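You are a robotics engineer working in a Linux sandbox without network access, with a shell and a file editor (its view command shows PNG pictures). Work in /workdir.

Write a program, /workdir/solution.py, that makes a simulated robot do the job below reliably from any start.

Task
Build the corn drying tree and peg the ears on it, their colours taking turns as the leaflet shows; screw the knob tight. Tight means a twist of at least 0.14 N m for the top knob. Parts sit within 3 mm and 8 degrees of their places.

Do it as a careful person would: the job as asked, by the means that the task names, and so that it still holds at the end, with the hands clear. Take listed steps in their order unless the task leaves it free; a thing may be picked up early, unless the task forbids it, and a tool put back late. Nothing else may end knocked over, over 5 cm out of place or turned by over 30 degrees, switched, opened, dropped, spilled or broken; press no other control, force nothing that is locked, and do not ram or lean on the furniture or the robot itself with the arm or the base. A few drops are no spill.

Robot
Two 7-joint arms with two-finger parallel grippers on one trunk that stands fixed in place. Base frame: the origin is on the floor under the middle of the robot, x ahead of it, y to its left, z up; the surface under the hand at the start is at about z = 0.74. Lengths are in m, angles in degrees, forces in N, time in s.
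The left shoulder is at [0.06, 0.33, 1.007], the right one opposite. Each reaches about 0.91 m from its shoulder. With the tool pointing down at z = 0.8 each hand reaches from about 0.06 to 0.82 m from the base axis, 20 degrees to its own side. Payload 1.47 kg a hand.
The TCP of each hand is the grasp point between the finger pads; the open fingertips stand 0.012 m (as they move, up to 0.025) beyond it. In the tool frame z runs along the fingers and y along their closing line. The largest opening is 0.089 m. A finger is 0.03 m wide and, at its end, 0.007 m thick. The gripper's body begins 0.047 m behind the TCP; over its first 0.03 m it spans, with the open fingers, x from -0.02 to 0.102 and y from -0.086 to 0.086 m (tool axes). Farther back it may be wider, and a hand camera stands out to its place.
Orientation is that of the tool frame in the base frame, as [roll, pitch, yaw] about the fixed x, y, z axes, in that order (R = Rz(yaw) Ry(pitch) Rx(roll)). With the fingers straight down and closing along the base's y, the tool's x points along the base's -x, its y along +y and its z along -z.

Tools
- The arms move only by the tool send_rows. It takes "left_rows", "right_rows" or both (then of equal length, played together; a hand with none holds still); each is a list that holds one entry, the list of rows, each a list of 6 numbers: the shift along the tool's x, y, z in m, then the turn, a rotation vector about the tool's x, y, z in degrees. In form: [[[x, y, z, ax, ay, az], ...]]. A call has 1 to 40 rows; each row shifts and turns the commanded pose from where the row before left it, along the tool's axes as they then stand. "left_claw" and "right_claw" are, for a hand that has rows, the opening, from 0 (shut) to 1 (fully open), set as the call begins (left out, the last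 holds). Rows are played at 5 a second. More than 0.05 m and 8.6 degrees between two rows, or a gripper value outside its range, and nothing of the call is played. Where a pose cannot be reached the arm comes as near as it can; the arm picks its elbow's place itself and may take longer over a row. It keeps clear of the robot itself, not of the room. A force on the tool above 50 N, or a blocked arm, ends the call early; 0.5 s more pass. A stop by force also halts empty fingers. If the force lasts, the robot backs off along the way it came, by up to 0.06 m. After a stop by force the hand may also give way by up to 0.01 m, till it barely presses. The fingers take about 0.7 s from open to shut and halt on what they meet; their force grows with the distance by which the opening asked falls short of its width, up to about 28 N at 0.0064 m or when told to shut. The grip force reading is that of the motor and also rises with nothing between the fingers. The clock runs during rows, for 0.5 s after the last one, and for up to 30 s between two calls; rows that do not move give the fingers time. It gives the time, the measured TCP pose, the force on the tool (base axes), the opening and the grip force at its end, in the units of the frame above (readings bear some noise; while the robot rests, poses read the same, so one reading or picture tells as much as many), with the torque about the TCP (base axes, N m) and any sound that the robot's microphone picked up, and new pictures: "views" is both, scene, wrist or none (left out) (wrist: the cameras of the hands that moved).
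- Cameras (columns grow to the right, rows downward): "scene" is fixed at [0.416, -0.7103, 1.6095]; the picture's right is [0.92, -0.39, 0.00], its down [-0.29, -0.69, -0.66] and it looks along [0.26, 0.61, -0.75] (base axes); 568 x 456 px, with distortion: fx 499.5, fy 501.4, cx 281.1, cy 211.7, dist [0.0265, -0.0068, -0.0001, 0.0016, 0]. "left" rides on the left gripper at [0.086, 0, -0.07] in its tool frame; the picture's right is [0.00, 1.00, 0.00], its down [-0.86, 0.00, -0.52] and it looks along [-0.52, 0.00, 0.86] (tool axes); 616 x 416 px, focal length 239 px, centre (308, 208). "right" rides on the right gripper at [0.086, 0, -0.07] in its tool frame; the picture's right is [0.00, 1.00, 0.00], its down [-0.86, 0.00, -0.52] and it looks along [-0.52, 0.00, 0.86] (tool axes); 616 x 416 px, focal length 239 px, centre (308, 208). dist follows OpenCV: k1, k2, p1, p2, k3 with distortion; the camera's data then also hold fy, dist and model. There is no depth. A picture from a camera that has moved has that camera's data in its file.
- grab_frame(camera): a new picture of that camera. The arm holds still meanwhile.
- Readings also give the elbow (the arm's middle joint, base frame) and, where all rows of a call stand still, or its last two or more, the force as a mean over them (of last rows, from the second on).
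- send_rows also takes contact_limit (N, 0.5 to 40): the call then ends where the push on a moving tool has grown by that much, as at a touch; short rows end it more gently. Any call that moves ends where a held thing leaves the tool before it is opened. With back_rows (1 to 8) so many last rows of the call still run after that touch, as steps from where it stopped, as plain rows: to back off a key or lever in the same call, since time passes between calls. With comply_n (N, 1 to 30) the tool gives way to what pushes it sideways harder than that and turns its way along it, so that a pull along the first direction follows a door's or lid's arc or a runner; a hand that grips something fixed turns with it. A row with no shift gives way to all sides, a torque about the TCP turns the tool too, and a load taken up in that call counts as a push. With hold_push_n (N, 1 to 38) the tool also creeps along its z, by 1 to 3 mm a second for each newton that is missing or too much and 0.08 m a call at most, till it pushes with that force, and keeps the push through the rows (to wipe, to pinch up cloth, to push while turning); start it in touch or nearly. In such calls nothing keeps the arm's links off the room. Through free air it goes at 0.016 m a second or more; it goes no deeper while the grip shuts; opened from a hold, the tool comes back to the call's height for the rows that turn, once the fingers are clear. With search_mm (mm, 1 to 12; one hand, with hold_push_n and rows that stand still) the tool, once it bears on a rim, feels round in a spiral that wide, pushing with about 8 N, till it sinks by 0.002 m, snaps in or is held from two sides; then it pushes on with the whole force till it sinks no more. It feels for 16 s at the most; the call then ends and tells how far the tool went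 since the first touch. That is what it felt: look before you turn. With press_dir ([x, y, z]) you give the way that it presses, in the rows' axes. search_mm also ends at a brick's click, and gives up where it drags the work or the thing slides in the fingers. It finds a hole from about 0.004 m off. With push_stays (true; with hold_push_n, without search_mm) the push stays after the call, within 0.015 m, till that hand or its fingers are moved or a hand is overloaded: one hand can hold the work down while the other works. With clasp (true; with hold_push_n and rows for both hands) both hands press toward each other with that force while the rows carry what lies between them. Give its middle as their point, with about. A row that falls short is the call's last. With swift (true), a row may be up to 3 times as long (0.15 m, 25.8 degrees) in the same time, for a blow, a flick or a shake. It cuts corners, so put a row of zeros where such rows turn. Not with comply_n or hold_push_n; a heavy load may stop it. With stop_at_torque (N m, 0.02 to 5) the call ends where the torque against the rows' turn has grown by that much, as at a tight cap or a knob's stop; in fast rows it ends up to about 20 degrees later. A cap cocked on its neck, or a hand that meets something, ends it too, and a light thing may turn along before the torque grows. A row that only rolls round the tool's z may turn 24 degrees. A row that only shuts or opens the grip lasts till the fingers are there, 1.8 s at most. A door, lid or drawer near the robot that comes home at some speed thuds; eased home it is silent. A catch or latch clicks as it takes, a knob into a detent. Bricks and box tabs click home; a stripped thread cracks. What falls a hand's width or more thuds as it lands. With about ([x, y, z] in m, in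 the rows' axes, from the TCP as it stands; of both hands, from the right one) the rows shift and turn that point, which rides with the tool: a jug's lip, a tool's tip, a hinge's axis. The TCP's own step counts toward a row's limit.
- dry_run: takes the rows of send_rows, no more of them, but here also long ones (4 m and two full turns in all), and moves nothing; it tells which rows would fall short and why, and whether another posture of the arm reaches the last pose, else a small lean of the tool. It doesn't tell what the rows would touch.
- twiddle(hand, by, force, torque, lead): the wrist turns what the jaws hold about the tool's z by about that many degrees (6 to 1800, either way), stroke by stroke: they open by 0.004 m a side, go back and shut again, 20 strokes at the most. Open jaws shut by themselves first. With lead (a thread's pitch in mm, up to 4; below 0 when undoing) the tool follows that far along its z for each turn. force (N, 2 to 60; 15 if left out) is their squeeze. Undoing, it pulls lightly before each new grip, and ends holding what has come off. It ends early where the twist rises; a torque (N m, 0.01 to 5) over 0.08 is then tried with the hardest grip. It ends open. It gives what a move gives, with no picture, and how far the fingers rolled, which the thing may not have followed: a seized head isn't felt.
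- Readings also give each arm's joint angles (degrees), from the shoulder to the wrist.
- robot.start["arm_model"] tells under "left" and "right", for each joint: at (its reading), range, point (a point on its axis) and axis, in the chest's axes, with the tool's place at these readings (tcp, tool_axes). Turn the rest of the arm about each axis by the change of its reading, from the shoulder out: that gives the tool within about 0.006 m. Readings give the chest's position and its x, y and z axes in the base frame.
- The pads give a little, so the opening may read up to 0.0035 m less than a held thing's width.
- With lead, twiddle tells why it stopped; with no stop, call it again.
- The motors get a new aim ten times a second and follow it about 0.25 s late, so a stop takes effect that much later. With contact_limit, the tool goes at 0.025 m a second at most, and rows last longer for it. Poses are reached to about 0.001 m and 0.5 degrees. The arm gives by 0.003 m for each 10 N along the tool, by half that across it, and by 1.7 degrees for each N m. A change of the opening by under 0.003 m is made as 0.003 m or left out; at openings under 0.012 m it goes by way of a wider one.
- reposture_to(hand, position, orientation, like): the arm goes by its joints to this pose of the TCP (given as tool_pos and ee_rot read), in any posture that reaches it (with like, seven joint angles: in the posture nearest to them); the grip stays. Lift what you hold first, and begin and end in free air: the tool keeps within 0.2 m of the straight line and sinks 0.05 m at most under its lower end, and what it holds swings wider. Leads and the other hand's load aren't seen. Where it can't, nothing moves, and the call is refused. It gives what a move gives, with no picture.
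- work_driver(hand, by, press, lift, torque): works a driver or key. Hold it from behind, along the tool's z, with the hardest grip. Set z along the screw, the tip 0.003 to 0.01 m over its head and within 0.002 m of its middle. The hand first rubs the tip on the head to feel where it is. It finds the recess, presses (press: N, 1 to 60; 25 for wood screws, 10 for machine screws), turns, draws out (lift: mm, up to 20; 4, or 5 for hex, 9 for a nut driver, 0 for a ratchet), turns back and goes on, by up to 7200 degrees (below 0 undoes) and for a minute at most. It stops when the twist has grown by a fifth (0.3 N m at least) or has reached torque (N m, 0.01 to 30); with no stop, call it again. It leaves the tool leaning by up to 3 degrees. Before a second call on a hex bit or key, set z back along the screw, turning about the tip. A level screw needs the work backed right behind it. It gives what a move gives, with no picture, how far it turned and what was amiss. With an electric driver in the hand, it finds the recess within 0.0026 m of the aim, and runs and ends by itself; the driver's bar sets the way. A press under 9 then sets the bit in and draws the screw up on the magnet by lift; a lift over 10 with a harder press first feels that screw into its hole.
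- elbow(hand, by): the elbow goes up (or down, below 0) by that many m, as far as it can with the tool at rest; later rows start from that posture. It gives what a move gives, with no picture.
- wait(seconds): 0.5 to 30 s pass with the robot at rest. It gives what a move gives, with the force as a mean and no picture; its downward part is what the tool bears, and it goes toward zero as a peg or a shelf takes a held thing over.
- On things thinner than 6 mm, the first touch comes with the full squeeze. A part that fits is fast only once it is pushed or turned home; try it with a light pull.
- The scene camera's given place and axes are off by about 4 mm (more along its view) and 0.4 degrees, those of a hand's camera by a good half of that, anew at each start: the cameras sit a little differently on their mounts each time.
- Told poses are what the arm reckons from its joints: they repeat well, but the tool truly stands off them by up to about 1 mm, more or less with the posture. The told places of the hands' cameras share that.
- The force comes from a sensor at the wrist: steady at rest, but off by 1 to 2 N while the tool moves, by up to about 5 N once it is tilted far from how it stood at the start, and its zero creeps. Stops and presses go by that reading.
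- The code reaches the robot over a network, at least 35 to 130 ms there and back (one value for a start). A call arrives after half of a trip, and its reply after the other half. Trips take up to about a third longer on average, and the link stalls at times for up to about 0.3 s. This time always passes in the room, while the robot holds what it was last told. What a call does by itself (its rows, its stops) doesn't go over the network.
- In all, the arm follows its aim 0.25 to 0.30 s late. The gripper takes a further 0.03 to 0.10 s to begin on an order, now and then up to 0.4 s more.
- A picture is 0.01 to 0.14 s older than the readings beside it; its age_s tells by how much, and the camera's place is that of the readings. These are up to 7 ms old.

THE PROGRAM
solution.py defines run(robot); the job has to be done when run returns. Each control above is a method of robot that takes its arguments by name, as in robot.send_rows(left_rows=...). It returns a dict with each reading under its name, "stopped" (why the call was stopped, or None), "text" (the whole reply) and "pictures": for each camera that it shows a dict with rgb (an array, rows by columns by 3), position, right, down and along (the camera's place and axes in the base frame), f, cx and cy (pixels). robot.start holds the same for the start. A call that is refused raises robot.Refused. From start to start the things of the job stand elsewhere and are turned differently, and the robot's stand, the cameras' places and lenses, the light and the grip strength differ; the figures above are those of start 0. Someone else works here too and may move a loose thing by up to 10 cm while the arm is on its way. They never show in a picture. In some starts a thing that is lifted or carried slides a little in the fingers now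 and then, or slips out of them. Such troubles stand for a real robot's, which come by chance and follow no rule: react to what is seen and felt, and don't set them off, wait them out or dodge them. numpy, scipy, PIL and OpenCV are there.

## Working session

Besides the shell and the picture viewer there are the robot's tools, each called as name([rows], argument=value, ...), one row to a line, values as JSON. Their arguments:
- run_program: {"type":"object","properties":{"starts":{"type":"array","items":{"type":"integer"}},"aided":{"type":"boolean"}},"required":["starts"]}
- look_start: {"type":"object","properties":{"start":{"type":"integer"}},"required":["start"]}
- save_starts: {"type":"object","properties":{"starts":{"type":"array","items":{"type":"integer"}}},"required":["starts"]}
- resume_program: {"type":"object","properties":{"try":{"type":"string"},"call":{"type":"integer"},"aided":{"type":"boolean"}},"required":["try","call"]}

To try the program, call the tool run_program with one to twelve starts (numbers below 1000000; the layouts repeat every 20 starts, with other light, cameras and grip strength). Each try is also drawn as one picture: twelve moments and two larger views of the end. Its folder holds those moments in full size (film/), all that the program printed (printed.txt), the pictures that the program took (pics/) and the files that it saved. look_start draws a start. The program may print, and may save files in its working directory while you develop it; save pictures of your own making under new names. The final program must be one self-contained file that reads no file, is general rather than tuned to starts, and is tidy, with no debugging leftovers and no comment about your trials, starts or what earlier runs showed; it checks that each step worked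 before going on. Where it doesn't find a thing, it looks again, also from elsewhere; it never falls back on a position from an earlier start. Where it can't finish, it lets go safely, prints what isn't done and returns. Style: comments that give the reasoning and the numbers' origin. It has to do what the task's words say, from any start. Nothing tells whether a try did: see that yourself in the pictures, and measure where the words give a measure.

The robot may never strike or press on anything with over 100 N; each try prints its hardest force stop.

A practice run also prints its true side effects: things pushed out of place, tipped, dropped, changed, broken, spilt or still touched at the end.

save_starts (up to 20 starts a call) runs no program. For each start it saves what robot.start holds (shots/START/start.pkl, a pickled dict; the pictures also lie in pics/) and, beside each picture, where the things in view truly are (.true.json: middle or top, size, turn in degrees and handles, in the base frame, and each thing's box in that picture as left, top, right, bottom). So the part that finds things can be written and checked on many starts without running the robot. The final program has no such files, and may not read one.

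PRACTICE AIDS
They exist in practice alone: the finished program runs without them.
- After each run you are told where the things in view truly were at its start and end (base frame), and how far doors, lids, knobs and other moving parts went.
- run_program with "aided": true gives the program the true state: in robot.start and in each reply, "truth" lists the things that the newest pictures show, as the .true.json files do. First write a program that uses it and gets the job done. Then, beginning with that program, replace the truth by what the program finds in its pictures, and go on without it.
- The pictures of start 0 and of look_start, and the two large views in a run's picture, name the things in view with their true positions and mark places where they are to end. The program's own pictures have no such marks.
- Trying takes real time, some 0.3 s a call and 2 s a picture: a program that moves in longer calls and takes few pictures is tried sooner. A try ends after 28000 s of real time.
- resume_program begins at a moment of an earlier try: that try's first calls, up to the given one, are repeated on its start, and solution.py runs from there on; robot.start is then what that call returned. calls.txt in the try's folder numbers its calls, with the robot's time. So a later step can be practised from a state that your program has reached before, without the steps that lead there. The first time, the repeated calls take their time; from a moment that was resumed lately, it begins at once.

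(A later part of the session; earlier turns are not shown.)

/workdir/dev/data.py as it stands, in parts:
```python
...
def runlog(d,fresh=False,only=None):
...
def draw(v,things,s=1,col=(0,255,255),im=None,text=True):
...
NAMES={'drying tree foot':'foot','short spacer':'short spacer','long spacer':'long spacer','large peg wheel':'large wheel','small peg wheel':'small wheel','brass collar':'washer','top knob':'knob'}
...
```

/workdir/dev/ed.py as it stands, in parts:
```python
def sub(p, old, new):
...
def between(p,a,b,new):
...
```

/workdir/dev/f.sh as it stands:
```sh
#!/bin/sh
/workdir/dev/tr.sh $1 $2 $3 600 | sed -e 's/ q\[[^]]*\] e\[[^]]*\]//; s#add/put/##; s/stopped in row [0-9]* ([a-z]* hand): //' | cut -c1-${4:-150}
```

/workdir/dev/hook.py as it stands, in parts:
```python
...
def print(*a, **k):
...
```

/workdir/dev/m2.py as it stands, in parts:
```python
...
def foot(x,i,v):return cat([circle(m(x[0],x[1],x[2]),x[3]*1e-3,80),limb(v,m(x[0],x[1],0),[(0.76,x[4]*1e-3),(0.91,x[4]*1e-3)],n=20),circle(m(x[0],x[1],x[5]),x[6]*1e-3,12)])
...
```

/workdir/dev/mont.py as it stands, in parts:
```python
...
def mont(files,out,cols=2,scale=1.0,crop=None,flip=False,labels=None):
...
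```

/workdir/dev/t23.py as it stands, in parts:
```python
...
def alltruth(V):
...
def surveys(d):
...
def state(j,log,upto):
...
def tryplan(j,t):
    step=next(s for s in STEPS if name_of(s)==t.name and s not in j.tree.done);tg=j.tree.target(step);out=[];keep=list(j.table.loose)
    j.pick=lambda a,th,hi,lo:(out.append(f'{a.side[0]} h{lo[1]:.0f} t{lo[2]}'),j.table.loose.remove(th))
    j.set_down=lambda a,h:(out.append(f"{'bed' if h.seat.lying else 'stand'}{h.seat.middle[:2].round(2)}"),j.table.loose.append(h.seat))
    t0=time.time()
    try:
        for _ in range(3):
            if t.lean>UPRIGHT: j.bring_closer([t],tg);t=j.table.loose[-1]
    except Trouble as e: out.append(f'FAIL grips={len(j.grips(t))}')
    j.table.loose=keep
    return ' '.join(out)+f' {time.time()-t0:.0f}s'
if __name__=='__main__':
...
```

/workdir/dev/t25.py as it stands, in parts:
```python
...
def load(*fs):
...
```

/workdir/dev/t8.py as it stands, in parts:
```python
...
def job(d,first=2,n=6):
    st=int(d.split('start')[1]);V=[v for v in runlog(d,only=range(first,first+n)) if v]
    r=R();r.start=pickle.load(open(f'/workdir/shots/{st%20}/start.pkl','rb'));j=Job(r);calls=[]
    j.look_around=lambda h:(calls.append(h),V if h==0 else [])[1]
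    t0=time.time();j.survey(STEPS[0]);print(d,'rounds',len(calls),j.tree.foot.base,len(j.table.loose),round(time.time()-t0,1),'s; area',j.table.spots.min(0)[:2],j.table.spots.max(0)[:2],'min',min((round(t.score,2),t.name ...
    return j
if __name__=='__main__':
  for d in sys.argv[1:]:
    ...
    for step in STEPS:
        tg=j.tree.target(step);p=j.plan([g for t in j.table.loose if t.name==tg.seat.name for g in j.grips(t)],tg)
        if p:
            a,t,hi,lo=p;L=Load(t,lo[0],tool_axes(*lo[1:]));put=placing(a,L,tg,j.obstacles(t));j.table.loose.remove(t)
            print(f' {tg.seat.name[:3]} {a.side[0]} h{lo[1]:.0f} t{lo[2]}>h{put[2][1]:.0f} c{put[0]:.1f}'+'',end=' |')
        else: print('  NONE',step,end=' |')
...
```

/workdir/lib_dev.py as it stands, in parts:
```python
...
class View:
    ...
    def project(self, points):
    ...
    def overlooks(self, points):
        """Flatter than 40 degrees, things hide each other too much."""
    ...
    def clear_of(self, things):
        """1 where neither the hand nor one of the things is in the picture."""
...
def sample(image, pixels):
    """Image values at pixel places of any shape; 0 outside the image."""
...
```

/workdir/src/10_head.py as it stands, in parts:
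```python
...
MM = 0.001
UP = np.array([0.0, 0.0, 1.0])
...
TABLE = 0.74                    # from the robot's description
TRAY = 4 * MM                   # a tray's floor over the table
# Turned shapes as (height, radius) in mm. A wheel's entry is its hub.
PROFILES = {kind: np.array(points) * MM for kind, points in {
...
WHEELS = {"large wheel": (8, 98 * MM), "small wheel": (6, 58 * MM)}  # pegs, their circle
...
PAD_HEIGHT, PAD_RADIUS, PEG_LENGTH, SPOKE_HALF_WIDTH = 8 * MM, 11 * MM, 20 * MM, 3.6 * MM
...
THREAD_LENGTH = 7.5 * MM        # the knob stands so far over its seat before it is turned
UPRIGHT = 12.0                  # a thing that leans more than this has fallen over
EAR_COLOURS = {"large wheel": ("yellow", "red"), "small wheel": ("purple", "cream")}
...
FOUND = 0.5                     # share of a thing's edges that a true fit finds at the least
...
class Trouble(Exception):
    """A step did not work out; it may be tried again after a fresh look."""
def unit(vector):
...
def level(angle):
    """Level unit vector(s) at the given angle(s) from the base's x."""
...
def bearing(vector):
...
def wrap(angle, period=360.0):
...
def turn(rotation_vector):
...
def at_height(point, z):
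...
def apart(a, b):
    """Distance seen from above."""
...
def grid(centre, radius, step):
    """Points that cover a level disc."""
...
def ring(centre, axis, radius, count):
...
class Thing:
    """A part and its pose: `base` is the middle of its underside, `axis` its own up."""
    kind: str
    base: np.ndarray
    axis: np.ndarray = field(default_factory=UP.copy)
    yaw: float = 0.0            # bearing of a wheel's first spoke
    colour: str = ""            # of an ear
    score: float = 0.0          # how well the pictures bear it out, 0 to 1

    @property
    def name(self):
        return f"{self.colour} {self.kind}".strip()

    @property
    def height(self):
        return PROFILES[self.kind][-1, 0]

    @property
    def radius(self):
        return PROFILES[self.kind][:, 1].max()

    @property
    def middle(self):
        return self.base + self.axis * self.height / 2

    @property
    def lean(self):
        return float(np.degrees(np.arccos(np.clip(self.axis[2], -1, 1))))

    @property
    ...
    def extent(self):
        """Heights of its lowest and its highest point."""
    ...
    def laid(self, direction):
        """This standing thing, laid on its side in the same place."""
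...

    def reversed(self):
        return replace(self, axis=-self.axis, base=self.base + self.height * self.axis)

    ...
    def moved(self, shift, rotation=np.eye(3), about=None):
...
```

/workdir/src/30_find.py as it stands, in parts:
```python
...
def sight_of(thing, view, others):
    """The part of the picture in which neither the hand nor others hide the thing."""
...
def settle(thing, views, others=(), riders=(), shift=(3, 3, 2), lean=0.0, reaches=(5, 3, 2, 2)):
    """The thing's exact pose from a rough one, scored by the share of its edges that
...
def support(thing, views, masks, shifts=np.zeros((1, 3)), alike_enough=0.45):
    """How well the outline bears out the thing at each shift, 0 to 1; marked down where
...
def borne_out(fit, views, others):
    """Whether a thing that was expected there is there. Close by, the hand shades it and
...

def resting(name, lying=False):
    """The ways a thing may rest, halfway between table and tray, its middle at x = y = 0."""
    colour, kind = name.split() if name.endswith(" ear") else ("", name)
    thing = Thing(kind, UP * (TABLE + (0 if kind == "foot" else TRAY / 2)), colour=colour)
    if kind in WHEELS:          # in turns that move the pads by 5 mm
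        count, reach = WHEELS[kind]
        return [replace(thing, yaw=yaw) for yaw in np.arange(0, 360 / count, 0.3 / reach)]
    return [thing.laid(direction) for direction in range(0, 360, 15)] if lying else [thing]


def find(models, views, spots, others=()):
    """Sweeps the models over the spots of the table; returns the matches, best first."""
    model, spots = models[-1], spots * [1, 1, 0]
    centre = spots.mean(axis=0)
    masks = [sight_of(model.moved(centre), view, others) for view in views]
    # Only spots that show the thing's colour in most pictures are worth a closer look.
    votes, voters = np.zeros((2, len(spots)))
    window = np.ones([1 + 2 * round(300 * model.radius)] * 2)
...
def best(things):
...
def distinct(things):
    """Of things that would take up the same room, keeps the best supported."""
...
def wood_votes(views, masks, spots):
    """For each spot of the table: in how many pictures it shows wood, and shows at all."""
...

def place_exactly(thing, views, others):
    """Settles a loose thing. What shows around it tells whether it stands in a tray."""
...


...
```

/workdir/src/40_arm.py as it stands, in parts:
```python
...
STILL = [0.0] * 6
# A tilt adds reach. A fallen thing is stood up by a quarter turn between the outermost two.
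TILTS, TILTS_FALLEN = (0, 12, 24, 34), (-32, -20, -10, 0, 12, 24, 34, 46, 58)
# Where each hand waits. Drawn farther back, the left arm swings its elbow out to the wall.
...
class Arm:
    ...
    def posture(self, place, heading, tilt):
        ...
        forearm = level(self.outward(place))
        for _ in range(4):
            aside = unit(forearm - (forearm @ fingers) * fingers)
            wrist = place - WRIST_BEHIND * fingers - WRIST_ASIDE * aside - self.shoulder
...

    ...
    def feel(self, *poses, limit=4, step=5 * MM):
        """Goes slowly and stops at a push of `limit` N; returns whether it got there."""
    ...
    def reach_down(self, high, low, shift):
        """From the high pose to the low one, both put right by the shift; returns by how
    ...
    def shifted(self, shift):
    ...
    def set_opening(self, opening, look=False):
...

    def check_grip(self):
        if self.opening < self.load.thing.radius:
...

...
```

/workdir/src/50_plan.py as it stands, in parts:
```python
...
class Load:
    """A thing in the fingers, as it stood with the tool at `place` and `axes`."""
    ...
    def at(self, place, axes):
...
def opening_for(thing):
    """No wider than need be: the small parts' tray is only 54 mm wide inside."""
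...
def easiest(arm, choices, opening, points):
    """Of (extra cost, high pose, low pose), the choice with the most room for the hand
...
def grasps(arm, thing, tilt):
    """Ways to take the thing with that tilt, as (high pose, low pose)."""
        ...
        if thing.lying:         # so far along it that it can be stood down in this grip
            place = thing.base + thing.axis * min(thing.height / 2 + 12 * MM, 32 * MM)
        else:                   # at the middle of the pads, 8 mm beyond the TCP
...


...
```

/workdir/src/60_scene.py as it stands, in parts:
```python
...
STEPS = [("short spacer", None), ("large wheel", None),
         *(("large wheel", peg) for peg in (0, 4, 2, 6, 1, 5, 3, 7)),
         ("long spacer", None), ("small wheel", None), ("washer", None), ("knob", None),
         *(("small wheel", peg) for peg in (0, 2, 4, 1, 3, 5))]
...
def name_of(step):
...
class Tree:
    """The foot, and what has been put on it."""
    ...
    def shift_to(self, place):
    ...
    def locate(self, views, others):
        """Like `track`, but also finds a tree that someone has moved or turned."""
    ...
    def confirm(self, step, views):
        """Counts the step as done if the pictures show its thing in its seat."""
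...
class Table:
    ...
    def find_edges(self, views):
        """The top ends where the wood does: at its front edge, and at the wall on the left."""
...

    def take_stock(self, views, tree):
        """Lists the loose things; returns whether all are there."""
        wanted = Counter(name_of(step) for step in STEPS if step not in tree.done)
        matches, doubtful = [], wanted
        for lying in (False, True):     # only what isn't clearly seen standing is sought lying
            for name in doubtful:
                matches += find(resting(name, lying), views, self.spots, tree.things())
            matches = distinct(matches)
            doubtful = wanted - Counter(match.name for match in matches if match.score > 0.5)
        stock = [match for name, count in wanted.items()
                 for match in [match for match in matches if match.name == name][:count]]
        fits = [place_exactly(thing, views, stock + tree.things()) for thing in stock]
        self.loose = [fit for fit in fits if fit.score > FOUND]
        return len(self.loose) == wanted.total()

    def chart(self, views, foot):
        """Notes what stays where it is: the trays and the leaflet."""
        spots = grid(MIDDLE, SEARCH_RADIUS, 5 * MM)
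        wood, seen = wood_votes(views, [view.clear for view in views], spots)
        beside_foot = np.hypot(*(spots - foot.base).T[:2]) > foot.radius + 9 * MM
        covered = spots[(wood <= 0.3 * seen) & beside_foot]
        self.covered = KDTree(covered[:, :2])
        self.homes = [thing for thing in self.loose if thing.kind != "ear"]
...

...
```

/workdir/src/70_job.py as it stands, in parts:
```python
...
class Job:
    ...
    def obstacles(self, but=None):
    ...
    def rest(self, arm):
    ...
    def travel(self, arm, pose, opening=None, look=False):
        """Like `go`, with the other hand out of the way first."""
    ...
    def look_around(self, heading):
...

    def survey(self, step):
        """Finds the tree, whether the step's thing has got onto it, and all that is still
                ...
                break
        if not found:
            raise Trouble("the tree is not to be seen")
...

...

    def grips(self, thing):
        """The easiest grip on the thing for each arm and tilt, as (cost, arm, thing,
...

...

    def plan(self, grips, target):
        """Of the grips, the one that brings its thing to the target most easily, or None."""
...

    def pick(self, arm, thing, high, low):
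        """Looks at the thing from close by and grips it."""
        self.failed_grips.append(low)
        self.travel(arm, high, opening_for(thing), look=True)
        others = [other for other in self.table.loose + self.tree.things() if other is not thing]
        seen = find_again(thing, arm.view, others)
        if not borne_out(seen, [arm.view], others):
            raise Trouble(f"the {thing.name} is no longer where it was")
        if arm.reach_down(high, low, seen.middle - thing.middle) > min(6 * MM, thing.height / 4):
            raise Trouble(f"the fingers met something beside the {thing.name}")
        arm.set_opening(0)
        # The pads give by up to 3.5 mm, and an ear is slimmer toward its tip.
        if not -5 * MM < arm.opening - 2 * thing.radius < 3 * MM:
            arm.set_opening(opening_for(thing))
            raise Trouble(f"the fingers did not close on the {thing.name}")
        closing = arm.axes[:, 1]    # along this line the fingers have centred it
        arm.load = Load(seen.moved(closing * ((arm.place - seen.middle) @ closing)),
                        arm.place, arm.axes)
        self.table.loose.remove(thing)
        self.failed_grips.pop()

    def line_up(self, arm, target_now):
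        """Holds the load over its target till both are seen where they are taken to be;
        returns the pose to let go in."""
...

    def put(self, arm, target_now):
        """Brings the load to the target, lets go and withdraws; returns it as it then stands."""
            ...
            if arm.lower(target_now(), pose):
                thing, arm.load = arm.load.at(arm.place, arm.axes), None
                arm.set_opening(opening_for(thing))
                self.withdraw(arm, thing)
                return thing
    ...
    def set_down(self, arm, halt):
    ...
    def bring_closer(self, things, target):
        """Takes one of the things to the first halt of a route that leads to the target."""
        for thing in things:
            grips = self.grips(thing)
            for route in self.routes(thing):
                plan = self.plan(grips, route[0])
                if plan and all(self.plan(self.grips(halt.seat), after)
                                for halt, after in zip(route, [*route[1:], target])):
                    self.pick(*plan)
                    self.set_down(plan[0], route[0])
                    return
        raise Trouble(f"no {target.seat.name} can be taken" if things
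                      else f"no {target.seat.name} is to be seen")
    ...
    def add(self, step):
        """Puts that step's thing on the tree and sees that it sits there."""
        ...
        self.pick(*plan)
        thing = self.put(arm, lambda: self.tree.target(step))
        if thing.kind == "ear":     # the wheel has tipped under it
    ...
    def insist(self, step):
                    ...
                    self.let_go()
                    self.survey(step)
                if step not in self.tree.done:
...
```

```bash
cd /workdir && c(){ sed -e 's/ q\[[^]]*\] e\[[^]]*\]//; s#add/put/##; s/stopped in row [0-9]* ([a-z]* hand): //' | cut -c1-150; }; sed -n '/DROP washer/,$p' runs/012_start83/trace.txt | grep -v "ear\|look_around\|travel/go\|fit track\|rest/go" | c | head -70
```

```text
## DROP washer [0.43 0.05 0.93] 272.6
## Mishap: dev
      fit confirm washer [503.5  67.  889.3] d[ 1.6 -0.2  0.3] ax[-1.2 -1.4] yaw25.1 s0.31 n3
      fit place_exactly washer [397.8  30.4 740. ] d[0.3 0.4 0. ] ax[0. 0.] yaw0.0 s0.74 n6
      fit place_exactly knob [304.1 122.2 744. ] d[-0.9 -0.3  0. ] ax[0. 0.] yaw0.0 s0.80 n3
      fit place_exactly washer [397.9  30.1 740. ] d[ 1.1 -0.3  0. ] ax[0. 0.] yaw0.0 s0.67 n1
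322.5 r add/pick/reach_down/feel [394.2  30.7 770.9] h-15 t34 w33.6 F[ 0.6 -0.3  0.8] Tz0.04  
323.5 r insist/add/pick/set_opening [394.1  30.7 770.9] h-15 t34 w23.2 F[ 0.5 -0.3  0.8] Tz0.04  
      fit exactly washer [502.2  67.2 942.2] d[-0.3  0.1  0.1] ax[0.5 1.9] yaw95.3 s0.67 n1
      fit exactly washer [502.1  66.6 942.5] d[-0.3 -0.1  0.4] ax[1.7 7. ] yaw95.4 s0.72 n1
332.8 r lower/feel [502.2  63.9 951.6] h80 t36 w23.2 F[-0.1 -0.2  0.2] Tz0.01  
334.2 r lower/feel [501.7  64.3 947.4] h80 t36 w23.2 F[0.  0.5 1. ] Tz0.03  the force on the tool changed by as much as was asked; the commanded pose 
335.4 r lower/feel [502.3  64.2 947.4] h80 t36 w23.2 F[0.  0.5 0.8] Tz0.0  the force on the tool changed by as much as was asked; the commanded pose n
340.6 r lower/feel [501.   65.4 939.2] h80 t36 w23.2 F[-0.1  0.8  1.4] Tz0.0  the force on the tool changed by as much as was asked; the commanded pos
341.6 r lower/feel [500.8  65.4 939.2] h80 t36 w23.2 F[0.2 0.8 1.2] Tz0.01  the force on the tool changed by as much as was asked; the commanded pose 
346.7 r lower/feel [500.6  65.6 939. ] h80 t36 w23.2 F[-0.2  0.3  1.7] Tz0.0  the force on the tool changed by as much as was asked; the commanded pos
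354.7 r lower/feel [500.9  65.6 938.7] h81 t36 w23.2 F[-0.2  0.5  1. ] Tz0.01  the force on the tool changed by as much as was asked; the commanded po
370.7 r _move1/move [501.8  63.2 972.5] h80 t36 w23.2 F[ 0.  -0.1  0.4] Tz0.02  
      fit exactly washer [502.2  68.  941.4] d[ 0.3 -0.4 -0.4] ax[0.2 2.6] yaw95.2 s0.70 n1
      fit exactly washer [502.   67.4 941.8] d[0.2 0.3 0.6] ax[1.4 7.2] yaw95.3 s0.66 n1
376.6 r lower/feel [500.6  63.3 951.7] h80 t38 w23.2 F[-0.3  0.5  0.2] Tz-0.02  
378.2 r lower/feel [500.2  64.4 944.7] h80 t38 w23.2 F[-0.2  2.1  0.8] Tz0.0  the force on the tool changed by as much as was asked; the commanded pos
379.6 r lower/feel [500.5  64.1 940.2] h80 t39 w23.2 F[-0.2  2.6 -0.1] Tz0.01  the force on the tool changed by as much as was asked; the commanded po
380.9 r lower/feel [500.4  64.1 937.7] h80 t39 w23.2 F[-1.2  2.5  1.2] Tz-0.02  the force on the tool changed by as much as was asked; the commanded p
381.9 r lower/feel [500.4  64.1 937.7] h80 t39 w23.2 F[-1.   3.   0.8] Tz0.0  the force on the tool changed by as much as was asked; the commanded pos
386.4 r lower/feel [500.5  64.1 937.6] h80 t38 w23.2 F[-0.6  0.5  1.4] Tz0.0  the force on the tool changed by as much as was asked; the commanded pos
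390.9 r lower/feel [500.   63.8 937.2] h80 t39 w23.2 F[-0.4  0.   1.9] Tz0.02  the force on the tool changed by as much as was asked; the commanded po
395.6 r _move1/move [501.3  63.  973.1] h80 t38 w23.2 F[-0.1  0.   0.2] Tz0.0  
      fit exactly washer [502.2  68.7 941.3] d[ 0.4 -0.2 -1. ] ax[0.3 0.9] yaw95.1 s0.70 n1
      fit exactly washer [502.2  68.7 941.3] d[ 0.4 -0.2 -1. ] ax[0.3 0.9] yaw95.1 s0.70 n1
401.4 r lower/feel [500.1  62.5 953.1] h80 t39 w23.2 F[0.1 0.4 0.4] Tz0.02  
403.1 r lower/feel [500.5  63.2 945.2] h80 t39 w23.2 F[0.2 1.9 0.9] Tz0.0  the force on the tool changed by as much as was asked; the commanded pose n
404.2 r lower/feel [500.1  63.4 944.9] h80 t39 w23.2 F[-0.5  0.7  0.5] Tz-0.02  the force on the tool changed by as much as was asked; the commanded p
408.3 r lower/feel [500.1  63.3 936.4] h80 t40 w23.2 F[0.2 0.3 0.7] Tz0.03  the force on the tool changed by as much as was asked; the commanded pose 
409.3 r lower/feel [500.1  63.3 936.3] h80 t40 w23.2 F[-0.6 -0.4  1.2] Tz0.0  the force on the tool changed by as much as was asked; the commanded pos
414.4 r lower/feel [499.8  63.  935.7] h80 t40 w23.2 F[0.4 0.  1.4] Tz0.03  the force on the tool changed by as much as was asked; the commanded pose 
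415.3 r insist/set_opening [499.8  63.  935.6] h80 t40 w33.3 F[0.4 0.  0.7] Tz0.06  
416.5 r put/withdraw/_move1/move [499.8  63.3 963.6] h80 t40 w33.3 F[0.  0.2 0.8] Tz0.02 PIC44 
      fit confirm washer [501.5  68.1 887.7] d[-0.4 -0.4 -1.3] ax[0.2 0.6] yaw25.1 s0.83 n1
      fit place_exactly knob [304.3 122.8 744. ] d[ 0.2 -0.4  0. ] ax[0. 0.] yaw0.0 s0.90 n1
429.0 l add/pick/reach_down/feel [304.1 123.  775.5] h-45 t0 w38.7 F[0.1 0.2 0. ] Tz0.01  
430.0 l insist/add/pick/set_opening [303.9 124.2 775.6] h-45 t0 w29.1 F[0.1 0.4 0.2] Tz0.0  
## DROP knob [0.37 0.11 0.89] 432.5
## Mishap: dev
      fit confirm knob [500.8  69.8 906.8] d[-1.3  1.9  0.3] ax[ 0.2 -1.3] yaw25.1 s0.45 n3
      fit place_exactly knob [307.7 120.3 744. ] d[0.2 0.3 0. ] ax[0. 0.] yaw0.0 s0.93 n3
      fit place_exactly knob [308.3 120.8 744. ] d[ 0.6 -0.5  0. ] ax[0. 0.] yaw0.0 s0.90 n1
466.5 l add/pick/reach_down/feel [308.7 121.1 776.5] h-45 t0 w39.2 F[ 0.2  0.2 -0.1] Tz0.01  
467.5 l insist/add/pick/set_opening [308.5 121.3 776.3] h-45 t0 w29.6 F[ 0.   0.4 -0.2] Tz0.0  
      fit exactly knob [502.1  68.  941.4] d[ 0.1 -0.1 -0.3] ax[-0.  -0.3] yaw15.0 s0.94 n1
472.4 l lower/feel [501.8  69.1 953.7] h-30 t-0 w29.6 F[ 0.   0.2 -0.1] Tz0.01  
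474.5 l lower/feel [501.4  68.6 939.9] h-30 t-0 w29.6 F[0.  0.6 0.4] Tz0.01  the force on the tool changed by as much as was asked; the commanded pose
475.5 l insist/set_opening [502.2  69.  939.7] h-30 t-0 w39.7 F[0.1 0.4 0.2] Tz0.0  
476.7 l put/withdraw/_move1/move [501.7  68.7 976.4] h-30 t0 w39.7 F[0.3 0.4 0. ] Tz0.01 PIC54 
      fit confirm knob [501.7  68.3 906.9] d[-0.5 -0.5  0.4] ax[ 0.2 -0.1] yaw25.1 s0.91 n1
      fit <genexpr> knob [502.3  68.7 898.5] d[ 0.1 -0.  -0.5] ax[0. 0.] yaw0.0 s0.59 n1
      fit <genexpr> knob [501.9  68.7 901. ] d[-0.2 -0.1 -0.5] ax[0. 0.] yaw0.0 s0.53 n1
      fit <genexpr> knob [501.8  68.5 907.2] d[-0.3 -0.2  3.2] ax[0. 0.] yaw0.0 s0.86 n1
      fit <genexpr> knob [501.9  68.5 907.3] d[-0.2 -0.3  0.8] ax[0. 0.] yaw0.0 s0.86 n1
480.2 l insist/tighten/reach_down/feel [502.1  69.3 939.8] h-30 t-0 w39.7 F[ 0.1  0.2 -0.2] Tz0.01  
520.8 l work/insist/tighten/command [501.9  68.6 937.2] h-203 t0 w44.5 F[0.2 0.6 0.1] Tz0.01  fingers rolled: 720.0 | strokes: 5
579.5 l work/insist/tighten/command [501.5  68.2 935.5] h-23 t-0 w44.5 F[ 0.5  0.9 -0.2] Tz0.0  fingers rolled: 720.0 | strokes: 6
637.1 l work/insist/tighten/command [502.1  67.8 933.3] h-21 t-0 w44.5 F[ 0.1  0.8 -0.1] Tz0.0  fingers rolled: 710.0 | strokes: 7 | stopped: the twis
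638.5 l tighten/withdraw/_move1/move [502.1  68.  975.9] h-21 t-0 w44.5 F[ 0.3  0.6 -0.2] Tz0.0 PIC56 
      fit <genexpr> knob [501.8  68.3 899.8] d[-0.4 -0.4  0.8] ax[0. 0.] yaw0.0 s0.82 n1
      fit <genexpr> knob [501.9  68.3 900. ] d[-0.2 -0.5 -1.5] ax[0. 0.] yaw0.0 s0.83 n1
      fit <genexpr> knob [502.1  68.2 900.3] d[-0.  -0.6 -3.7] ax[0. 0.] yaw0.0 s0.83 n1
      fit <genexpr> knob [501.1  68.8 908.9] d[-1.   0.1  2.4] ax[0. 0.] yaw0.0 s0.48 n1
## real 1226 cpu 95 pics 57
```

```bash
cd /workdir && cp -r src dev/src_012 && cat > /tmp/e.py <<'EOF'
import sys;sys.path.insert(0,'dev')
from ed import *
sub('10_head.py','''TRAY = 4 * MM                   # a tray's floor over the table
''','''TRAY, RIM = 4 * MM, 10 * MM     # a tray's floor and its rim over the table
''')
sub('10_head.py','UPRIGHT = 12.0 ','UPRIGHT = 25.0 ')
between('30_find.py','def resting(','def find(','''def resting(name, fallen=False):
    """The ways a thing may rest, halfway between table and tray, its middle at x = y = 0.
    After a fall it may lie on its side, or have landed on a rim or the foot."""
    colour, kind = name.split() if name.endswith(" ear") else ("", name)
    thing = Thing(kind, UP * (TABLE + (0 if kind == "foot" else TRAY / 2)), colour=colour)
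    standing = thing.moved(RIM * UP) if fallen else thing
    if kind in WHEELS:          # in turns that move the pads by 5 mm
        count, reach = WHEELS[kind]
        return [replace(standing, yaw=yaw) for yaw in np.arange(0, 360 / count, 0.3 / reach)]
    if not fallen:
        return [standing]
    ends_differ = kind in ("ear", "knob")
    return [standing, *[thing.reversed()] * (kind == "knob"),
            *(thing.laid(direction) for direction in range(0, 360 if ends_differ else 180, 15))]


''')
between('30_find.py','def place_exactly(',None,'''def way_off_rim(thing, place, view):
    """The level direction in which the thing's floor, wood or tray, goes on at that place."""
    directions = level(np.arange(0, 360, 10))
    around = at_height(place, TABLE + RIM / 2) + 30 * MM * directions
    wood, seen = wood_votes([view], [view.clear_of([thing])], around)
    in_tray = not thing.lying and thing.extent[0] > TABLE + TRAY / 2
    return -unit((wood if in_tray else seen - wood) @ directions)


def nudged(thing, views, masks, radius):
    """The thing, shifted to where its outline fits best."""
    shifts = grid(np.zeros(3), radius, radius / 6)
    scores = support(thing, views, masks, shifts, alike_enough=0)
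    return replace(thing.moved(shifts[np.argmax(scores)]), score=scores.max())


def place_exactly(thing, views, others):
    """Settles a loose thing. What shows around it tells whether it stands in a tray."""
    if thing.lean % 180 > 1 or thing.extent[0] > TABLE + TRAY + MM:
        # Only pictures from several sides tell how high it has come to rest.
        return settle(thing, views, others, shift=(3, 3, 4 if len(views) > 1 else 0.5), lean=5)
    radius = WHEELS[thing.kind][1] + PAD_RADIUS if thing.kind in WHEELS else thing.radius
    around = ring(at_height(thing.base, TABLE + TRAY / 2), UP, radius + 3 * MM, 40)
    masks = [view.clear_of([thing]) * sight_of(thing, view, others) for view in views]
    wood, seen = wood_votes(views, masks, around).sum(axis=1)
    floor = TABLE if wood > 0.45 * seen else TABLE + TRAY
    return settle(thing.moved((floor - thing.extent[0]) * UP), views, others, shift=(3, 3, 0))


def examine(thing, views, others):
    """A loose thing's exact pose from a rough one. Unless it clearly stands on a floor,
    the other ways that it may rest in are tried too."""
    views = [view for view in views if view.overlooks(thing.middle)] or views
    masks = [sight_of(thing, view, others) for view in views]
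    fit = place_exactly(nudged(thing, views, masks, 6 * MM), views, others)
    if fit.score > 0.75 and not fit.lying:
        return fit
    guesses = [nudged(model.moved(at_height(thing.middle, 0)), views, masks, 9 * MM)
               for model in resting(thing.name) + resting(thing.name, fallen=True)]
    rival = best(place_exactly(guess, views, others)
                 for guess in sorted(guesses, key=lambda guess: -guess.score)[:6])
    return rival if rival.score > fit.score + 0.06 else fit


''')
sub('60_scene.py','''        for lying in (False, True):     # only what isn't clearly seen standing is sought lying
            for name in doubtful:
                matches += find(resting(name, lying), views''','''        for fallen in (False, True):    # what isn't clearly seen standing may have fallen
            for name in doubtful:
                matches += find(resting(name, fallen), views''')
sub('60_scene.py','''        fits = [place_exactly(thing, views, stock + tree.things()) for thing in stock]
''','''        fits = [examine(thing, views, [other for other in stock + tree.things() if other is not thing])
                for thing in stock]
''')
sub('50_plan.py','min(thing.height / 2 + 12 * MM, 32 * MM)','min(thing.height / 2 + 7 * MM, 30 * MM)')
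between('70_job.py','    def grips(','    def plan(','''    def grips(self, thing, tilts):
        """The easiest grip on the thing for each arm and tilt, as (cost, arm, thing,
        high pose, low pose)."""
        def shunned(low):       # after a grip has failed, another one is preferred
            return sum(4 for place, heading, _ in self.failed_grips
                       if apart(place, low[0]) < 15 * MM and abs(wrap(heading - low[1], 180)) < 35)

        points, grips = self.obstacles(but=thing), []
        if thing.lying:         # it can be drawn away from a low edge, see `pick`
            points = points[points[:, 2] > TABLE + RIM]
        for arm, tilt in itertools.product(self.arms, tilts):
            choices = [(shunned(low), high, low) for high, low in grasps(arm, thing, tilt)]
            grasp = easiest(arm, choices, opening_for(thing), points)
            if grasp:           # near things first, and each hand on its own side
                cost = grasp[0] + apart(arm.place, thing.base) - 4 * arm.sign * thing.base[1]
                grips.append((cost, arm, thing, *grasp[1:]))
        return grips

''')
between('70_job.py','    def pick(','    def line_up(','''    def pick(self, arm, thing, high, low):
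        """Looks at the thing from close by and grips it. Returns False where it lies
        otherwise than the plan had it, which then has to be made anew."""
        self.failed_grips.append(low)
        self.travel(arm, high, opening_for(thing), look=True)
        others = [other for other in self.table.loose + self.tree.things() if other is not thing]
        seen = examine(thing, [arm.view], others)
        if not borne_out(seen, [arm.view], others):
            raise Trouble(f"the {thing.name} is no longer where it was")
        if seen.axis @ thing.axis > np.cos(np.radians(12)):
            short = arm.reach_down(high, low, seen.middle - thing.middle)
            if short > min(RIM + 3 * MM, 0.6 * np.ptp(seen.extent)):
                raise Trouble(f"the fingers met something beside the {thing.name}")
            arm.grip(seen)
            if short > min(4 * MM, thing.height / 4):   # on a rim: too shallow a grip to lift by
                seen = arm.drag(18 * MM * way_off_rim(seen, arm.place, arm.view))
        self.failed_grips.pop()
        self.table.loose.remove(thing)
        if not arm.load:
            self.table.loose.append(seen)
        return bool(arm.load)

''')
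sub('70_job.py','''                thing, arm.load = arm.load.at(arm.place, arm.axes), None
                arm.set_opening(opening_for(thing))
''','''                thing = arm.release()
''')
sub('40_arm.py','''    def check_grip(self):''','''    def grip(self, thing):
        self.set_opening(0)
        # The pads give by up to 3.5 mm, and an ear is slimmer toward its tip.
        if not -5 * MM < self.opening - 2 * thing.radius < 3 * MM:
            self.set_opening(opening_for(thing))
            raise Trouble(f"the fingers did not close on the {thing.name}")
        closing = self.axes[:, 1]   # the pads have centred it on this line, and squared it up
        squaring = turn(np.degrees(thing.axis @ closing) * np.cross(closing, thing.axis))
        centring = closing * ((self.place - thing.middle) @ closing)
        self.load = Load(thing.moved(centring, squaring, thing.middle), self.place, self.axes)

    def release(self):
        """Opens the fingers; returns the thing as it then stands."""
        thing, self.load = self.load.at(self.place, self.axes), None
        self.set_opening(opening_for(thing))
        return thing

    def drag(self, shift):
        """Draws the load along its floor and lets go of it."""
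        self.feel(self.shifted(MM * UP), self.shifted(shift + MM * UP), limit=8)
        return self.release()

    def check_grip(self):''')
sub('70_job.py','''            grips = self.grips(thing)
''','''            grips = self.grips(thing, WIDE_TILTS)
''')
sub('70_job.py','''                if plan and all(self.plan(self.grips(halt.seat), after)
                                for halt, after in zip(route, [*route[1:], target])):
                    self.pick(*plan)
                    self.set_down(plan[0], route[0])
                    return
''','''                *beds, stand = route
                if (plan and self.plan(self.grips(stand.seat, TILTS), target)
                        and all(self.plan(self.grips(bed.seat, WIDE_TILTS), stand) for bed in beds)):
                    if self.pick(*plan):
                        self.set_down(plan[0], route[0])
                    return
''')
between('70_job.py','''        for _ in range(4):
            things =''','        thing = self.put(arm, lambda: self.tree','''        for _ in range(7):          # at worst: a new look, off a rim, two halts, and some spare
            things = [thing for thing in self.table.loose if thing.name == name_of(step)]
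            plan = self.plan([grip for thing in things if thing.lean <= UPRIGHT
                              for grip in self.grips(thing, TILTS)], target)
            if not plan:
                self.bring_closer(things, target)
            elif self.pick(*plan):
                break
        else:
            raise Trouble(f"no {name_of(step)} can be brought to the tree")
        arm = plan[0]
''')
sub('40_arm.py','''# A tilt adds reach. A fallen thing is stood up by a quarter turn between the outermost two.
TILTS, TILTS_FALLEN =''','''# A tilt adds reach. The wide ones serve for fallen things, which a quarter turn stands up.
TILTS, WIDE_TILTS =''')
EOF
python3 /tmp/e.py; cat dev/t22.py; cat > dev/t27.py <<'EOF'
# offline: redo each loose-thing fit (survey and close look) of a run with examine(); print those that change or are weak
from data import *
for d in sys.argv[1:]:
    log=pickle.load(open(f'/workdir/runs/{d}/log.pkl','rb'));stock=[];n=0;t0=time.time()
    import re
    L=open(f'/workdir/runs/{d}/trace.txt').read().split('\n');who=[l.split()[1] for l in L if l.startswith('      fit')]
    for i,e in enumerate(log):
        wide=e['opening']>.088
        F=[(Thing(**a),Thing(**b)) for a,b in e['fits'] if b['kind']!='foot' and a['base'][2]<.765]
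        if wide:
            g=[k for k in range(i,1,-1) if all(log[m]['opening']>.088 for m in range(k,i+1))][:12]
            F=[f for f in F if abs(f[0].base[2]-.757)>1e-4]
            if len(F)>3: stock=[b for _,b in F]
        else:
            g=[i];F=[f for f in F if 'go/' in e['who'] and e['opening']>2*f[1].radius+.005]
        if not F: continue
        V=[v for v in runlog(d,only=g) if v]
        for a,b in F:
            if b.kind=='ear' and wide and i>8 and b.score>.75: continue
            others=[o for o in stock if apart(o.middle,b.middle)>.02];r=examine(a,V,others);n+=1
            ang=np.degrees(np.arccos(min(1,r.axis@b.axis)))
            if ang>5 or np.linalg.norm(r.middle-b.middle)>.002 or r.score<.6: print(d[-2:],i,'W' if wide else 'C',b.name,f'{b.score:.2f} lean{b.lean:.0f} dir{bearing(b.axis):.0f} -> {r.score:.2f} lean{r.lean:.0f} dir{bearing(r.axis):.0f}',r.middle,'' if wide else borne_out(r,V,others),flush=True)
            if not wide: stock=others
    print(d,n,round(time.time()-t0))
EOF
cd dev; (python3 t27.py 012_start8{0,1,2,3,4} > /tmp/a.txt 2>&1 & python3 t27.py 012_start{85,86,87,88,90} > /tmp/b.txt 2>&1; wait); cat /tmp/a.txt /tmp/b.txt
```

```text
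from data import *
rng=np.random.default_rng(0);D=[];bad=0;n=0
for d in sorted(glob.glob(f'/workdir/runs/{sys.argv[1]}_start*')):
    log=pickle.load(open(d+'/log.pkl','rb'))
    for i,e in enumerate(log):
        if not e['fits'] or 'pick' not in e['who']: continue
        a,b=(Thing(**x) for x in e['fits'][-1])
        if b.score<.5: continue
        v=runlog(d,only=[i])[i];D.append(apart(a.base,b.base)*1000)
        r=find_again(b.moved(level(rng.uniform(0,360))*.005),v,[]);n+=1
        if np.linalg.norm(r.base-b.base)>.0008 or not borne_out(r,[v],[]): print(d[-2:],i,b.name,((r.base-b.base)*1000).round(1),round(b.score,2),round(r.score,2),borne_out(r,[v],[]))
print(n,np.percentile(D,[50,90,99,100]))
80 7 W yellow ear 0.85 lean0 dir0 -> 0.90 lean0 dir0 [0.781 0.255 0.772] 
80 7 W purple ear 0.87 lean0 dir0 -> 0.88 lean0 dir0 [0.783 0.197 0.776] 
80 22 C large wheel 0.60 lean0 dir0 -> 0.96 lean3 dir-92 [ 0.563 -0.281  0.762] True
012_start80 52 12
81 23 W large wheel 0.62 lean0 dir0 -> 0.96 lean3 dir-92 [ 0.629 -0.114  0.766] 
81 25 C large wheel 0.55 lean0 dir0 -> 0.93 lean4 dir-94 [ 0.628 -0.115  0.766] True
81 30 W large wheel 0.62 lean0 dir0 -> 0.96 lean3 dir-91 [ 0.63  -0.114  0.766] 
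81 32 C large wheel 0.62 lean0 dir0 -> 0.94 lean3 dir-94 [ 0.628 -0.114  0.766] True
012_start81 39 7
82 43 W washer 0.51 lean0 dir0 -> 0.84 lean89 dir91 [ 0.383 -0.033  0.749] 
82 44 C washer 0.56 lean0 dir0 -> 0.73 lean92 dir97 [ 0.385 -0.034  0.754] True
012_start82 37 5
012_start83 38 4
84 14 W short spacer 0.71 lean0 dir0 -> 0.84 lean3 dir-46 [ 0.59  -0.048  0.765] 
84 20 W short spacer 0.70 lean0 dir0 -> 0.86 lean3 dir-47 [ 0.59  -0.048  0.765] 
012_start84 33 6
012_start85 53 12
012_start86 50 8
012_start87 33 4
88 14 W short spacer 0.50 lean91 dir-105 -> 0.56 lean89 dir62 [0.319 0.324 0.757] 
88 20 W short spacer 0.55 lean92 dir-54 -> 0.60 lean96 dir63 [ 0.386 -0.083  0.756] 
88 21 C short spacer 0.50 lean101 dir-59 -> 0.56 lean81 dir24 [ 0.385 -0.084  0.755] True
88 27 W short spacer 0.43 lean93 dir-105 -> 0.48 lean89 dir62 [0.318 0.324 0.755] 
88 33 W short spacer 0.54 lean91 dir-56 -> 0.55 lean90 dir-57 [ 0.386 -0.085  0.757] 
012_start88 47 10
90 35 W long spacer 0.64 lean89 dir90 -> 0.47 lean90 dir91 [0.368 0.29  0.759] 
90 39 C long spacer 0.27 lean92 dir90 -> 0.26 lean91 dir90 [0.366 0.297 0.758] False
012_start90 37 8
```

```bash
cd /workdir/dev && cat > t28.py <<'EOF'
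from data import *
d='012_start88';V=[v for v in runlog(d,only=[*range(9,22),34]) if v];ims=[];lab=[]
print({str((t['centre'],t['tilt'],t['yaw'])) for v in V for t in v.e['truth'] if 'short' in t['name']})
for c,sel in (((.386,-.084,.755),None),((.319,.324,.756),3)):
    c=np.array(c);W=[v for v in V if v.overlooks(c) and sample(v.clear,v.project(c)[None])[0]>.5];W.sort(key=lambda v:np.linalg.norm(v.eye-c))
    for v in W[:sel or 7]:
        z=np.linalg.norm(v.eye-c)*16;v.rgb=(255*(v.rgb/255)**0.7).astype(np.uint8);im=draw(v,[],z);p=(v.project(c)*z).astype(int)+900
        ims.append(np.pad(im,((900,900),(900,900),(0,0)))[p[1]-120:p[1]+120,p[0]-120:p[0]+120]);lab.append(f'{v.index} {(v.eye-c).round(2)}')
mont(ims,'/workdir/v/a.png',5,1,labels=lab)
EOF
python3 t28.py
```

```text
{'([0.385, -0.085, 0.756], 141, -66.0)'}
```

View /workdir/v/a.png

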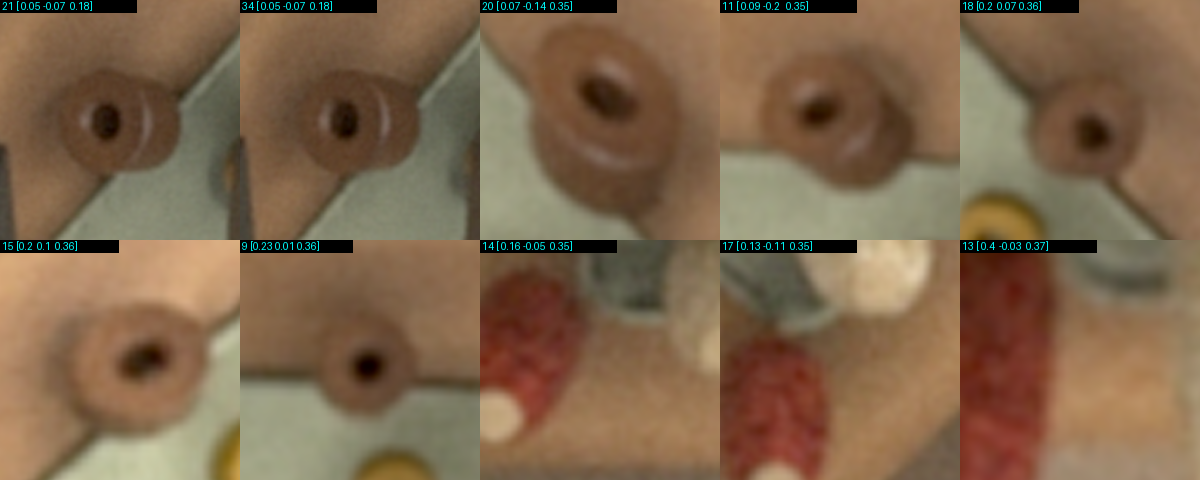

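```bash
cd /workdir && cat > /tmp/e.py <<'EOF'
import sys;sys.path.insert(0,'dev')
from ed import *
between('10_head.py','''    @property
    def extent''','    def reversed','''    @property
    def extent(self):
        """Heights of its lowest and its highest point."""
        cosine, sine, _ = level(self.lean)
        half = self.radius * sine + self.height / 2 * abs(cosine)
        return self.middle[2] - half, self.middle[2] + half

    def laid(self, direction, lean=90):
        """This standing thing, tipped over in the same place."""
        tipped = self.moved(np.zeros(3), turn(lean * level(direction + 90)), self.middle)
        return tipped.moved((self.base[2] - tipped.extent[0]) * UP)

''')
sub('30_find.py','''    guesses = [nudged(model.moved(at_height(thing.middle, 0)), views, masks, 9 * MM)
               for model in resting(thing.name) + resting(thing.name, fallen=True)]
''','''    models = resting(thing.name) + resting(thing.name, fallen=True)
    if thing.kind not in WHEELS:    # or it is propped up by a rim
        models += [models[0].laid(direction, 35) for direction in range(0, 360, 30)]
    guesses = [nudged(model.moved(at_height(thing.middle, 0)), views, masks, 9 * MM)
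               for model in models]
''')
between('60_scene.py','    def take_stock','    def chart','''    def take_stock(self, views, tree):
        """Lists the loose things; returns whether all are there."""
        def first(things, counts):
            return [thing for name, count in counts.items()
                    for thing in [thing for thing in things if thing.name == name][:count]]

        wanted = Counter(name_of(step) for step in STEPS if step not in tree.done)
        matches = []
        for fallen in (False, True):    # what isn't clearly seen standing may have fallen
            clear = [match for match in matches if match.score > 0.5]
            doubtful = wanted - Counter(match.name for match in clear)
            for name in doubtful:
                matches += find(resting(name, fallen), views, self.spots, tree.things() + clear)
            matches = distinct(matches)
        others = tree.things() + first(matches, wanted)
        fits = {examine(match, views, [other for other in others if other is not match]): match
                for match in first(matches, wanted + doubtful + doubtful)}
        ranked = sorted(fits, key=lambda fit: -fit.score - fits[fit].score)
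        self.loose = first([fit for fit in ranked if fit.score > FOUND], wanted)
        return len(self.loose) == wanted.total()

''')
between('70_job.py','    def survey(','        if not found:','''    def survey(self, step, least_rounds):
        """Finds the tree, whether the step's thing has got onto it, and all that is still
        loose. What is missing is looked for again from other sides."""
        views = []
        for rounds, heading in enumerate((0, -50, 35), 1):
            views += self.look_around(heading)
            if not self.tree:
                self.table.find_edges(views)
                for foot in find(resting("foot"), views, self.table.spots)[:1]:
                    self.tree = Tree(foot)
            found = self.tree and self.tree.locate(views, [])
            if found and step not in self.tree.done:
                self.tree.confirm(step, views)
            if found and self.table.take_stock(views, self.tree) and rounds >= least_rounds:
                break
''')
sub('70_job.py','self.survey(step)','self.survey(step, least_rounds=attempt - 1)')
EOF
python3 /tmp/e.py; cd dev; sed -i 's/j.survey(STEPS\[0\])/j.survey(STEPS[0],1)/; s/j.grips(t)\]/j.grips(t,TILTS)]/' t8.py
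cat > t29.py <<'EOF'
# offline: replay the first survey after each drop; list the dropped thing's fit and the plan for it
from t23 import *
import copy
def planned(j,name):
    j=copy.copy(j);j.table=copy.deepcopy(j.table);out=[];step=next(s for s in STEPS if name_of(s)==name and s not in j.tree.done);t0=time.time()
    j.pick=lambda a,th,hi,lo:(out.append(f'{a.side[0]} h{lo[1]:.0f} t{lo[2]}'),j.table.loose.remove(th))
    j.set_down=lambda a,h:(out.append(f"{'bed' if h.seat.lying else 'stand'}{h.seat.middle[:2].round(2)}"),j.table.loose.append(h.seat))
    j.tree=copy.deepcopy(j.tree);j.slide_foot=lambda s:(out.append(f'slide{(s-j.tree.foot.base)[:2]}'),j.tree.shift_to(s))
    def put(*a): raise Trouble('OK')
    j.put=put
    try: j.add(step)
    except Trouble as e: out.append(str(e))
    return ' '.join(out)+f' {time.time()-t0:.0f}s'
if __name__=='__main__':
  for d in sys.argv[1:]:
    log,G=surveys(d);j=job(d);j.dir='/workdir/runs/'+d;L=open(j.dir+'/trace.txt').read()
    for m in re.finditer(r'## DROP (.*?) \[',L):
        n=re.search(r'look_around.* PIC(\d+) ',L[m.end():]) or re.search(r'w88.* PIC(\d+) ',L[m.end():]);i=int(n[1]);name=m[1]
        V=[v for v in runlog(d,only=range(i,i+6)) if v];state(j,log,i);step=next(s for s in STEPS if name_of(s)==name and s not in j.tree.done)
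        if j.tree.confirm(step,V): print('  ',i,name,'seated');continue
        t0=time.time();ok=j.table.take_stock(V,j.tree);x=min([t for t in j.table.loose if t.name==name],key=lambda t:t.score,default=None)
        T=[(t['centre'],t['tilt']) for t in alltruth(V) if NAMES.get(t['name'])==name]
        print('  ',i,name,T,'all' if ok else 'short',f'{time.time()-t0:.0f}s',x and f'{x.middle} lean{x.lean:.0f} s{x.score:.2f} r{apart(x.middle,j.tree.foot.base):.3f} '+planned(j,name),flush=True)
EOF
(python3 t29.py 012_start8{0,1,2,3,4} > /tmp/a.txt 2>&1 & python3 t29.py 012_start{85,86,87,88,90} > /tmp/b.txt 2>&1; wait); cat /tmp/a.txt /tmp/b.txt | sed 's/s; area.*min/ min/'
```

```text
012_start80 rounds 1 [ 0.616 -0.098  0.74 ] 20 18.7  min (np.float64(0.83), 'cream ear')
   9 short spacer seated
   16 large wheel [([0.562, -0.281, 0.763], 3)] all 14s [ 0.563 -0.281  0.757] lean0 s0.78 r0.191 r h5 t0 OK 0s
   26 long spacer [([0.449, -0.175, 0.774], 0)] all 11s [ 0.45  -0.175  0.774] lean0 s0.94 r0.184 r h25 t0 OK 0s
   36 small wheel [([0.636, -0.178, 0.797], 19)] short 11s None
012_start81 rounds 1 [0.682 0.008 0.74 ] 20 16.4  min (np.float64(0.86), 'cream ear')
   12 short spacer seated
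   19 large wheel [([0.627, -0.114, 0.767], 3)] all 15s [ 0.629 -0.114  0.766] lean3 s0.97 r0.086 r h27 t12 OK 0s
012_start82 rounds 1 [ 0.57  -0.033  0.74 ] 20 19.8  min (np.float64(0.87), 'yellow ear')
   15 long spacer [([0.317, -0.113, 0.761], 82)] all 23s [ 0.316 -0.114  0.761] lean83 s0.85 r0.266 r h126 t-32 stand[ 0.42 -0.09] r h32 t0 OK 1s
   31 washer [] all 13s [ 0.381 -0.033  0.75 ] lean89 s0.85 r0.190 r h98 t0 bed[ 0.42 -0.06] l h-180 t-32 stand[ 0.42 -0.06] r h55 t0 OK 27s
012_start83 rounds 1 [0.501 0.068 0.74 ] 20 16.8  min (np.float64(0.83), 'knob')
   15 long spacer [([0.369, 0.053, 0.753], 90)] all 21s [0.368 0.052 0.751] lean90 s0.85 r0.135 l h-73 t0 bed[ 0.39 -0.03] l h-180 t-32 stand[ 0.39 -0.03] r h45 t0 OK 11s
   34 washer [] all 12s [0.398 0.03  0.745] lean0 s0.74 r0.110 r h-15 t34 OK 1s
   46 knob [] all 2s [0.308 0.12  0.756] lean0 s0.93 r0.201 l h-45 t0 OK 0s
012_start84 rounds 1 [ 0.605 -0.058  0.74 ] 20 9.2  min (np.float64(0.86), 'red ear')
   9 short spacer [([0.591, -0.049, 0.767], 0)] all 24s [ 0.59  -0.048  0.765] lean4 s0.94 r0.018 r h135 t-32 stand[ 0.48 -0.03] r h35 t0 OK 3s
012_start85 rounds 1 [ 0.641 -0.04   0.74 ] 20 18.9  min (np.float64(0.82), 'cream ear')
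   9 short spacer [([0.413, 0.029, 0.754], 0)] all 14s [0.413 0.029 0.754] lean0 s0.98 r0.239 r h55 t0 OK 0s
   22 long spacer [([0.519, -0.105, 0.753], 90)] all 21s [ 0.518 -0.106  0.754] lean91 s0.90 r0.138 no long spacer can be taken 0s
   42 small wheel [([0.661, -0.241, 0.762], 3)] all 7s [ 0.66  -0.242  0.757] lean0 s0.82 r0.202 r h18 t12 OK 0s
   52 washer [] short 9s None
012_start86 rounds 1 [0.599 0.049 0.74 ] 20 18.9  min (np.float64(0.83), 'cream ear')
   9 short spacer [([0.415, -0.072, 0.753], 90)] all 26s [ 0.415 -0.072  0.755] lean91 s0.84 r0.221 r h-7 t-32 stand[ 0.48 -0.03] r h33 t0 OK 1s
   33 long spacer [([0.423, 0.052, 0.753], 90)] all 21s [0.423 0.052 0.755] lean90 s0.80 r0.176 r h142 t-32 stand[0.45 0.09] l h-33 t0 OK 1s
   52 washer [] all 9s [0.509 0.021 0.75 ] lean87 s0.66 r0.096 no washer can be taken 0s
012_start87 rounds 1 [0.562 0.094 0.74 ] 20 13.7  min (np.float64(0.89), 'yellow ear')
   15 long spacer [([0.451, -0.005, 0.753], 90)] all 20s [ 0.45  -0.005  0.754] lean90 s0.82 r0.150 l h-108 t0 bed[ 0.48 -0.03] r h150 t-32 stand[ 0.48 -0.03] r h75 t12 OK 16s
012_start88 rounds 1 [ 0.515 -0.108  0.74 ] 20 19.1  min (np.float64(0.77), 'washer')
   9 short spacer [([0.385, -0.085, 0.756], 141)] all 25s [ 0.385 -0.084  0.756] lean35 s0.90 r0.132 r h-4 t0 stand[0.42 0.  ] r h44 t0 OK 1s
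012_start90 rounds 1 [0.592 0.016 0.74 ] 20 17.4  min (np.float64(0.89), 'cream ear')
   15 long spacer [([0.497, -0.01, 0.81], 3)] short 22s None
```

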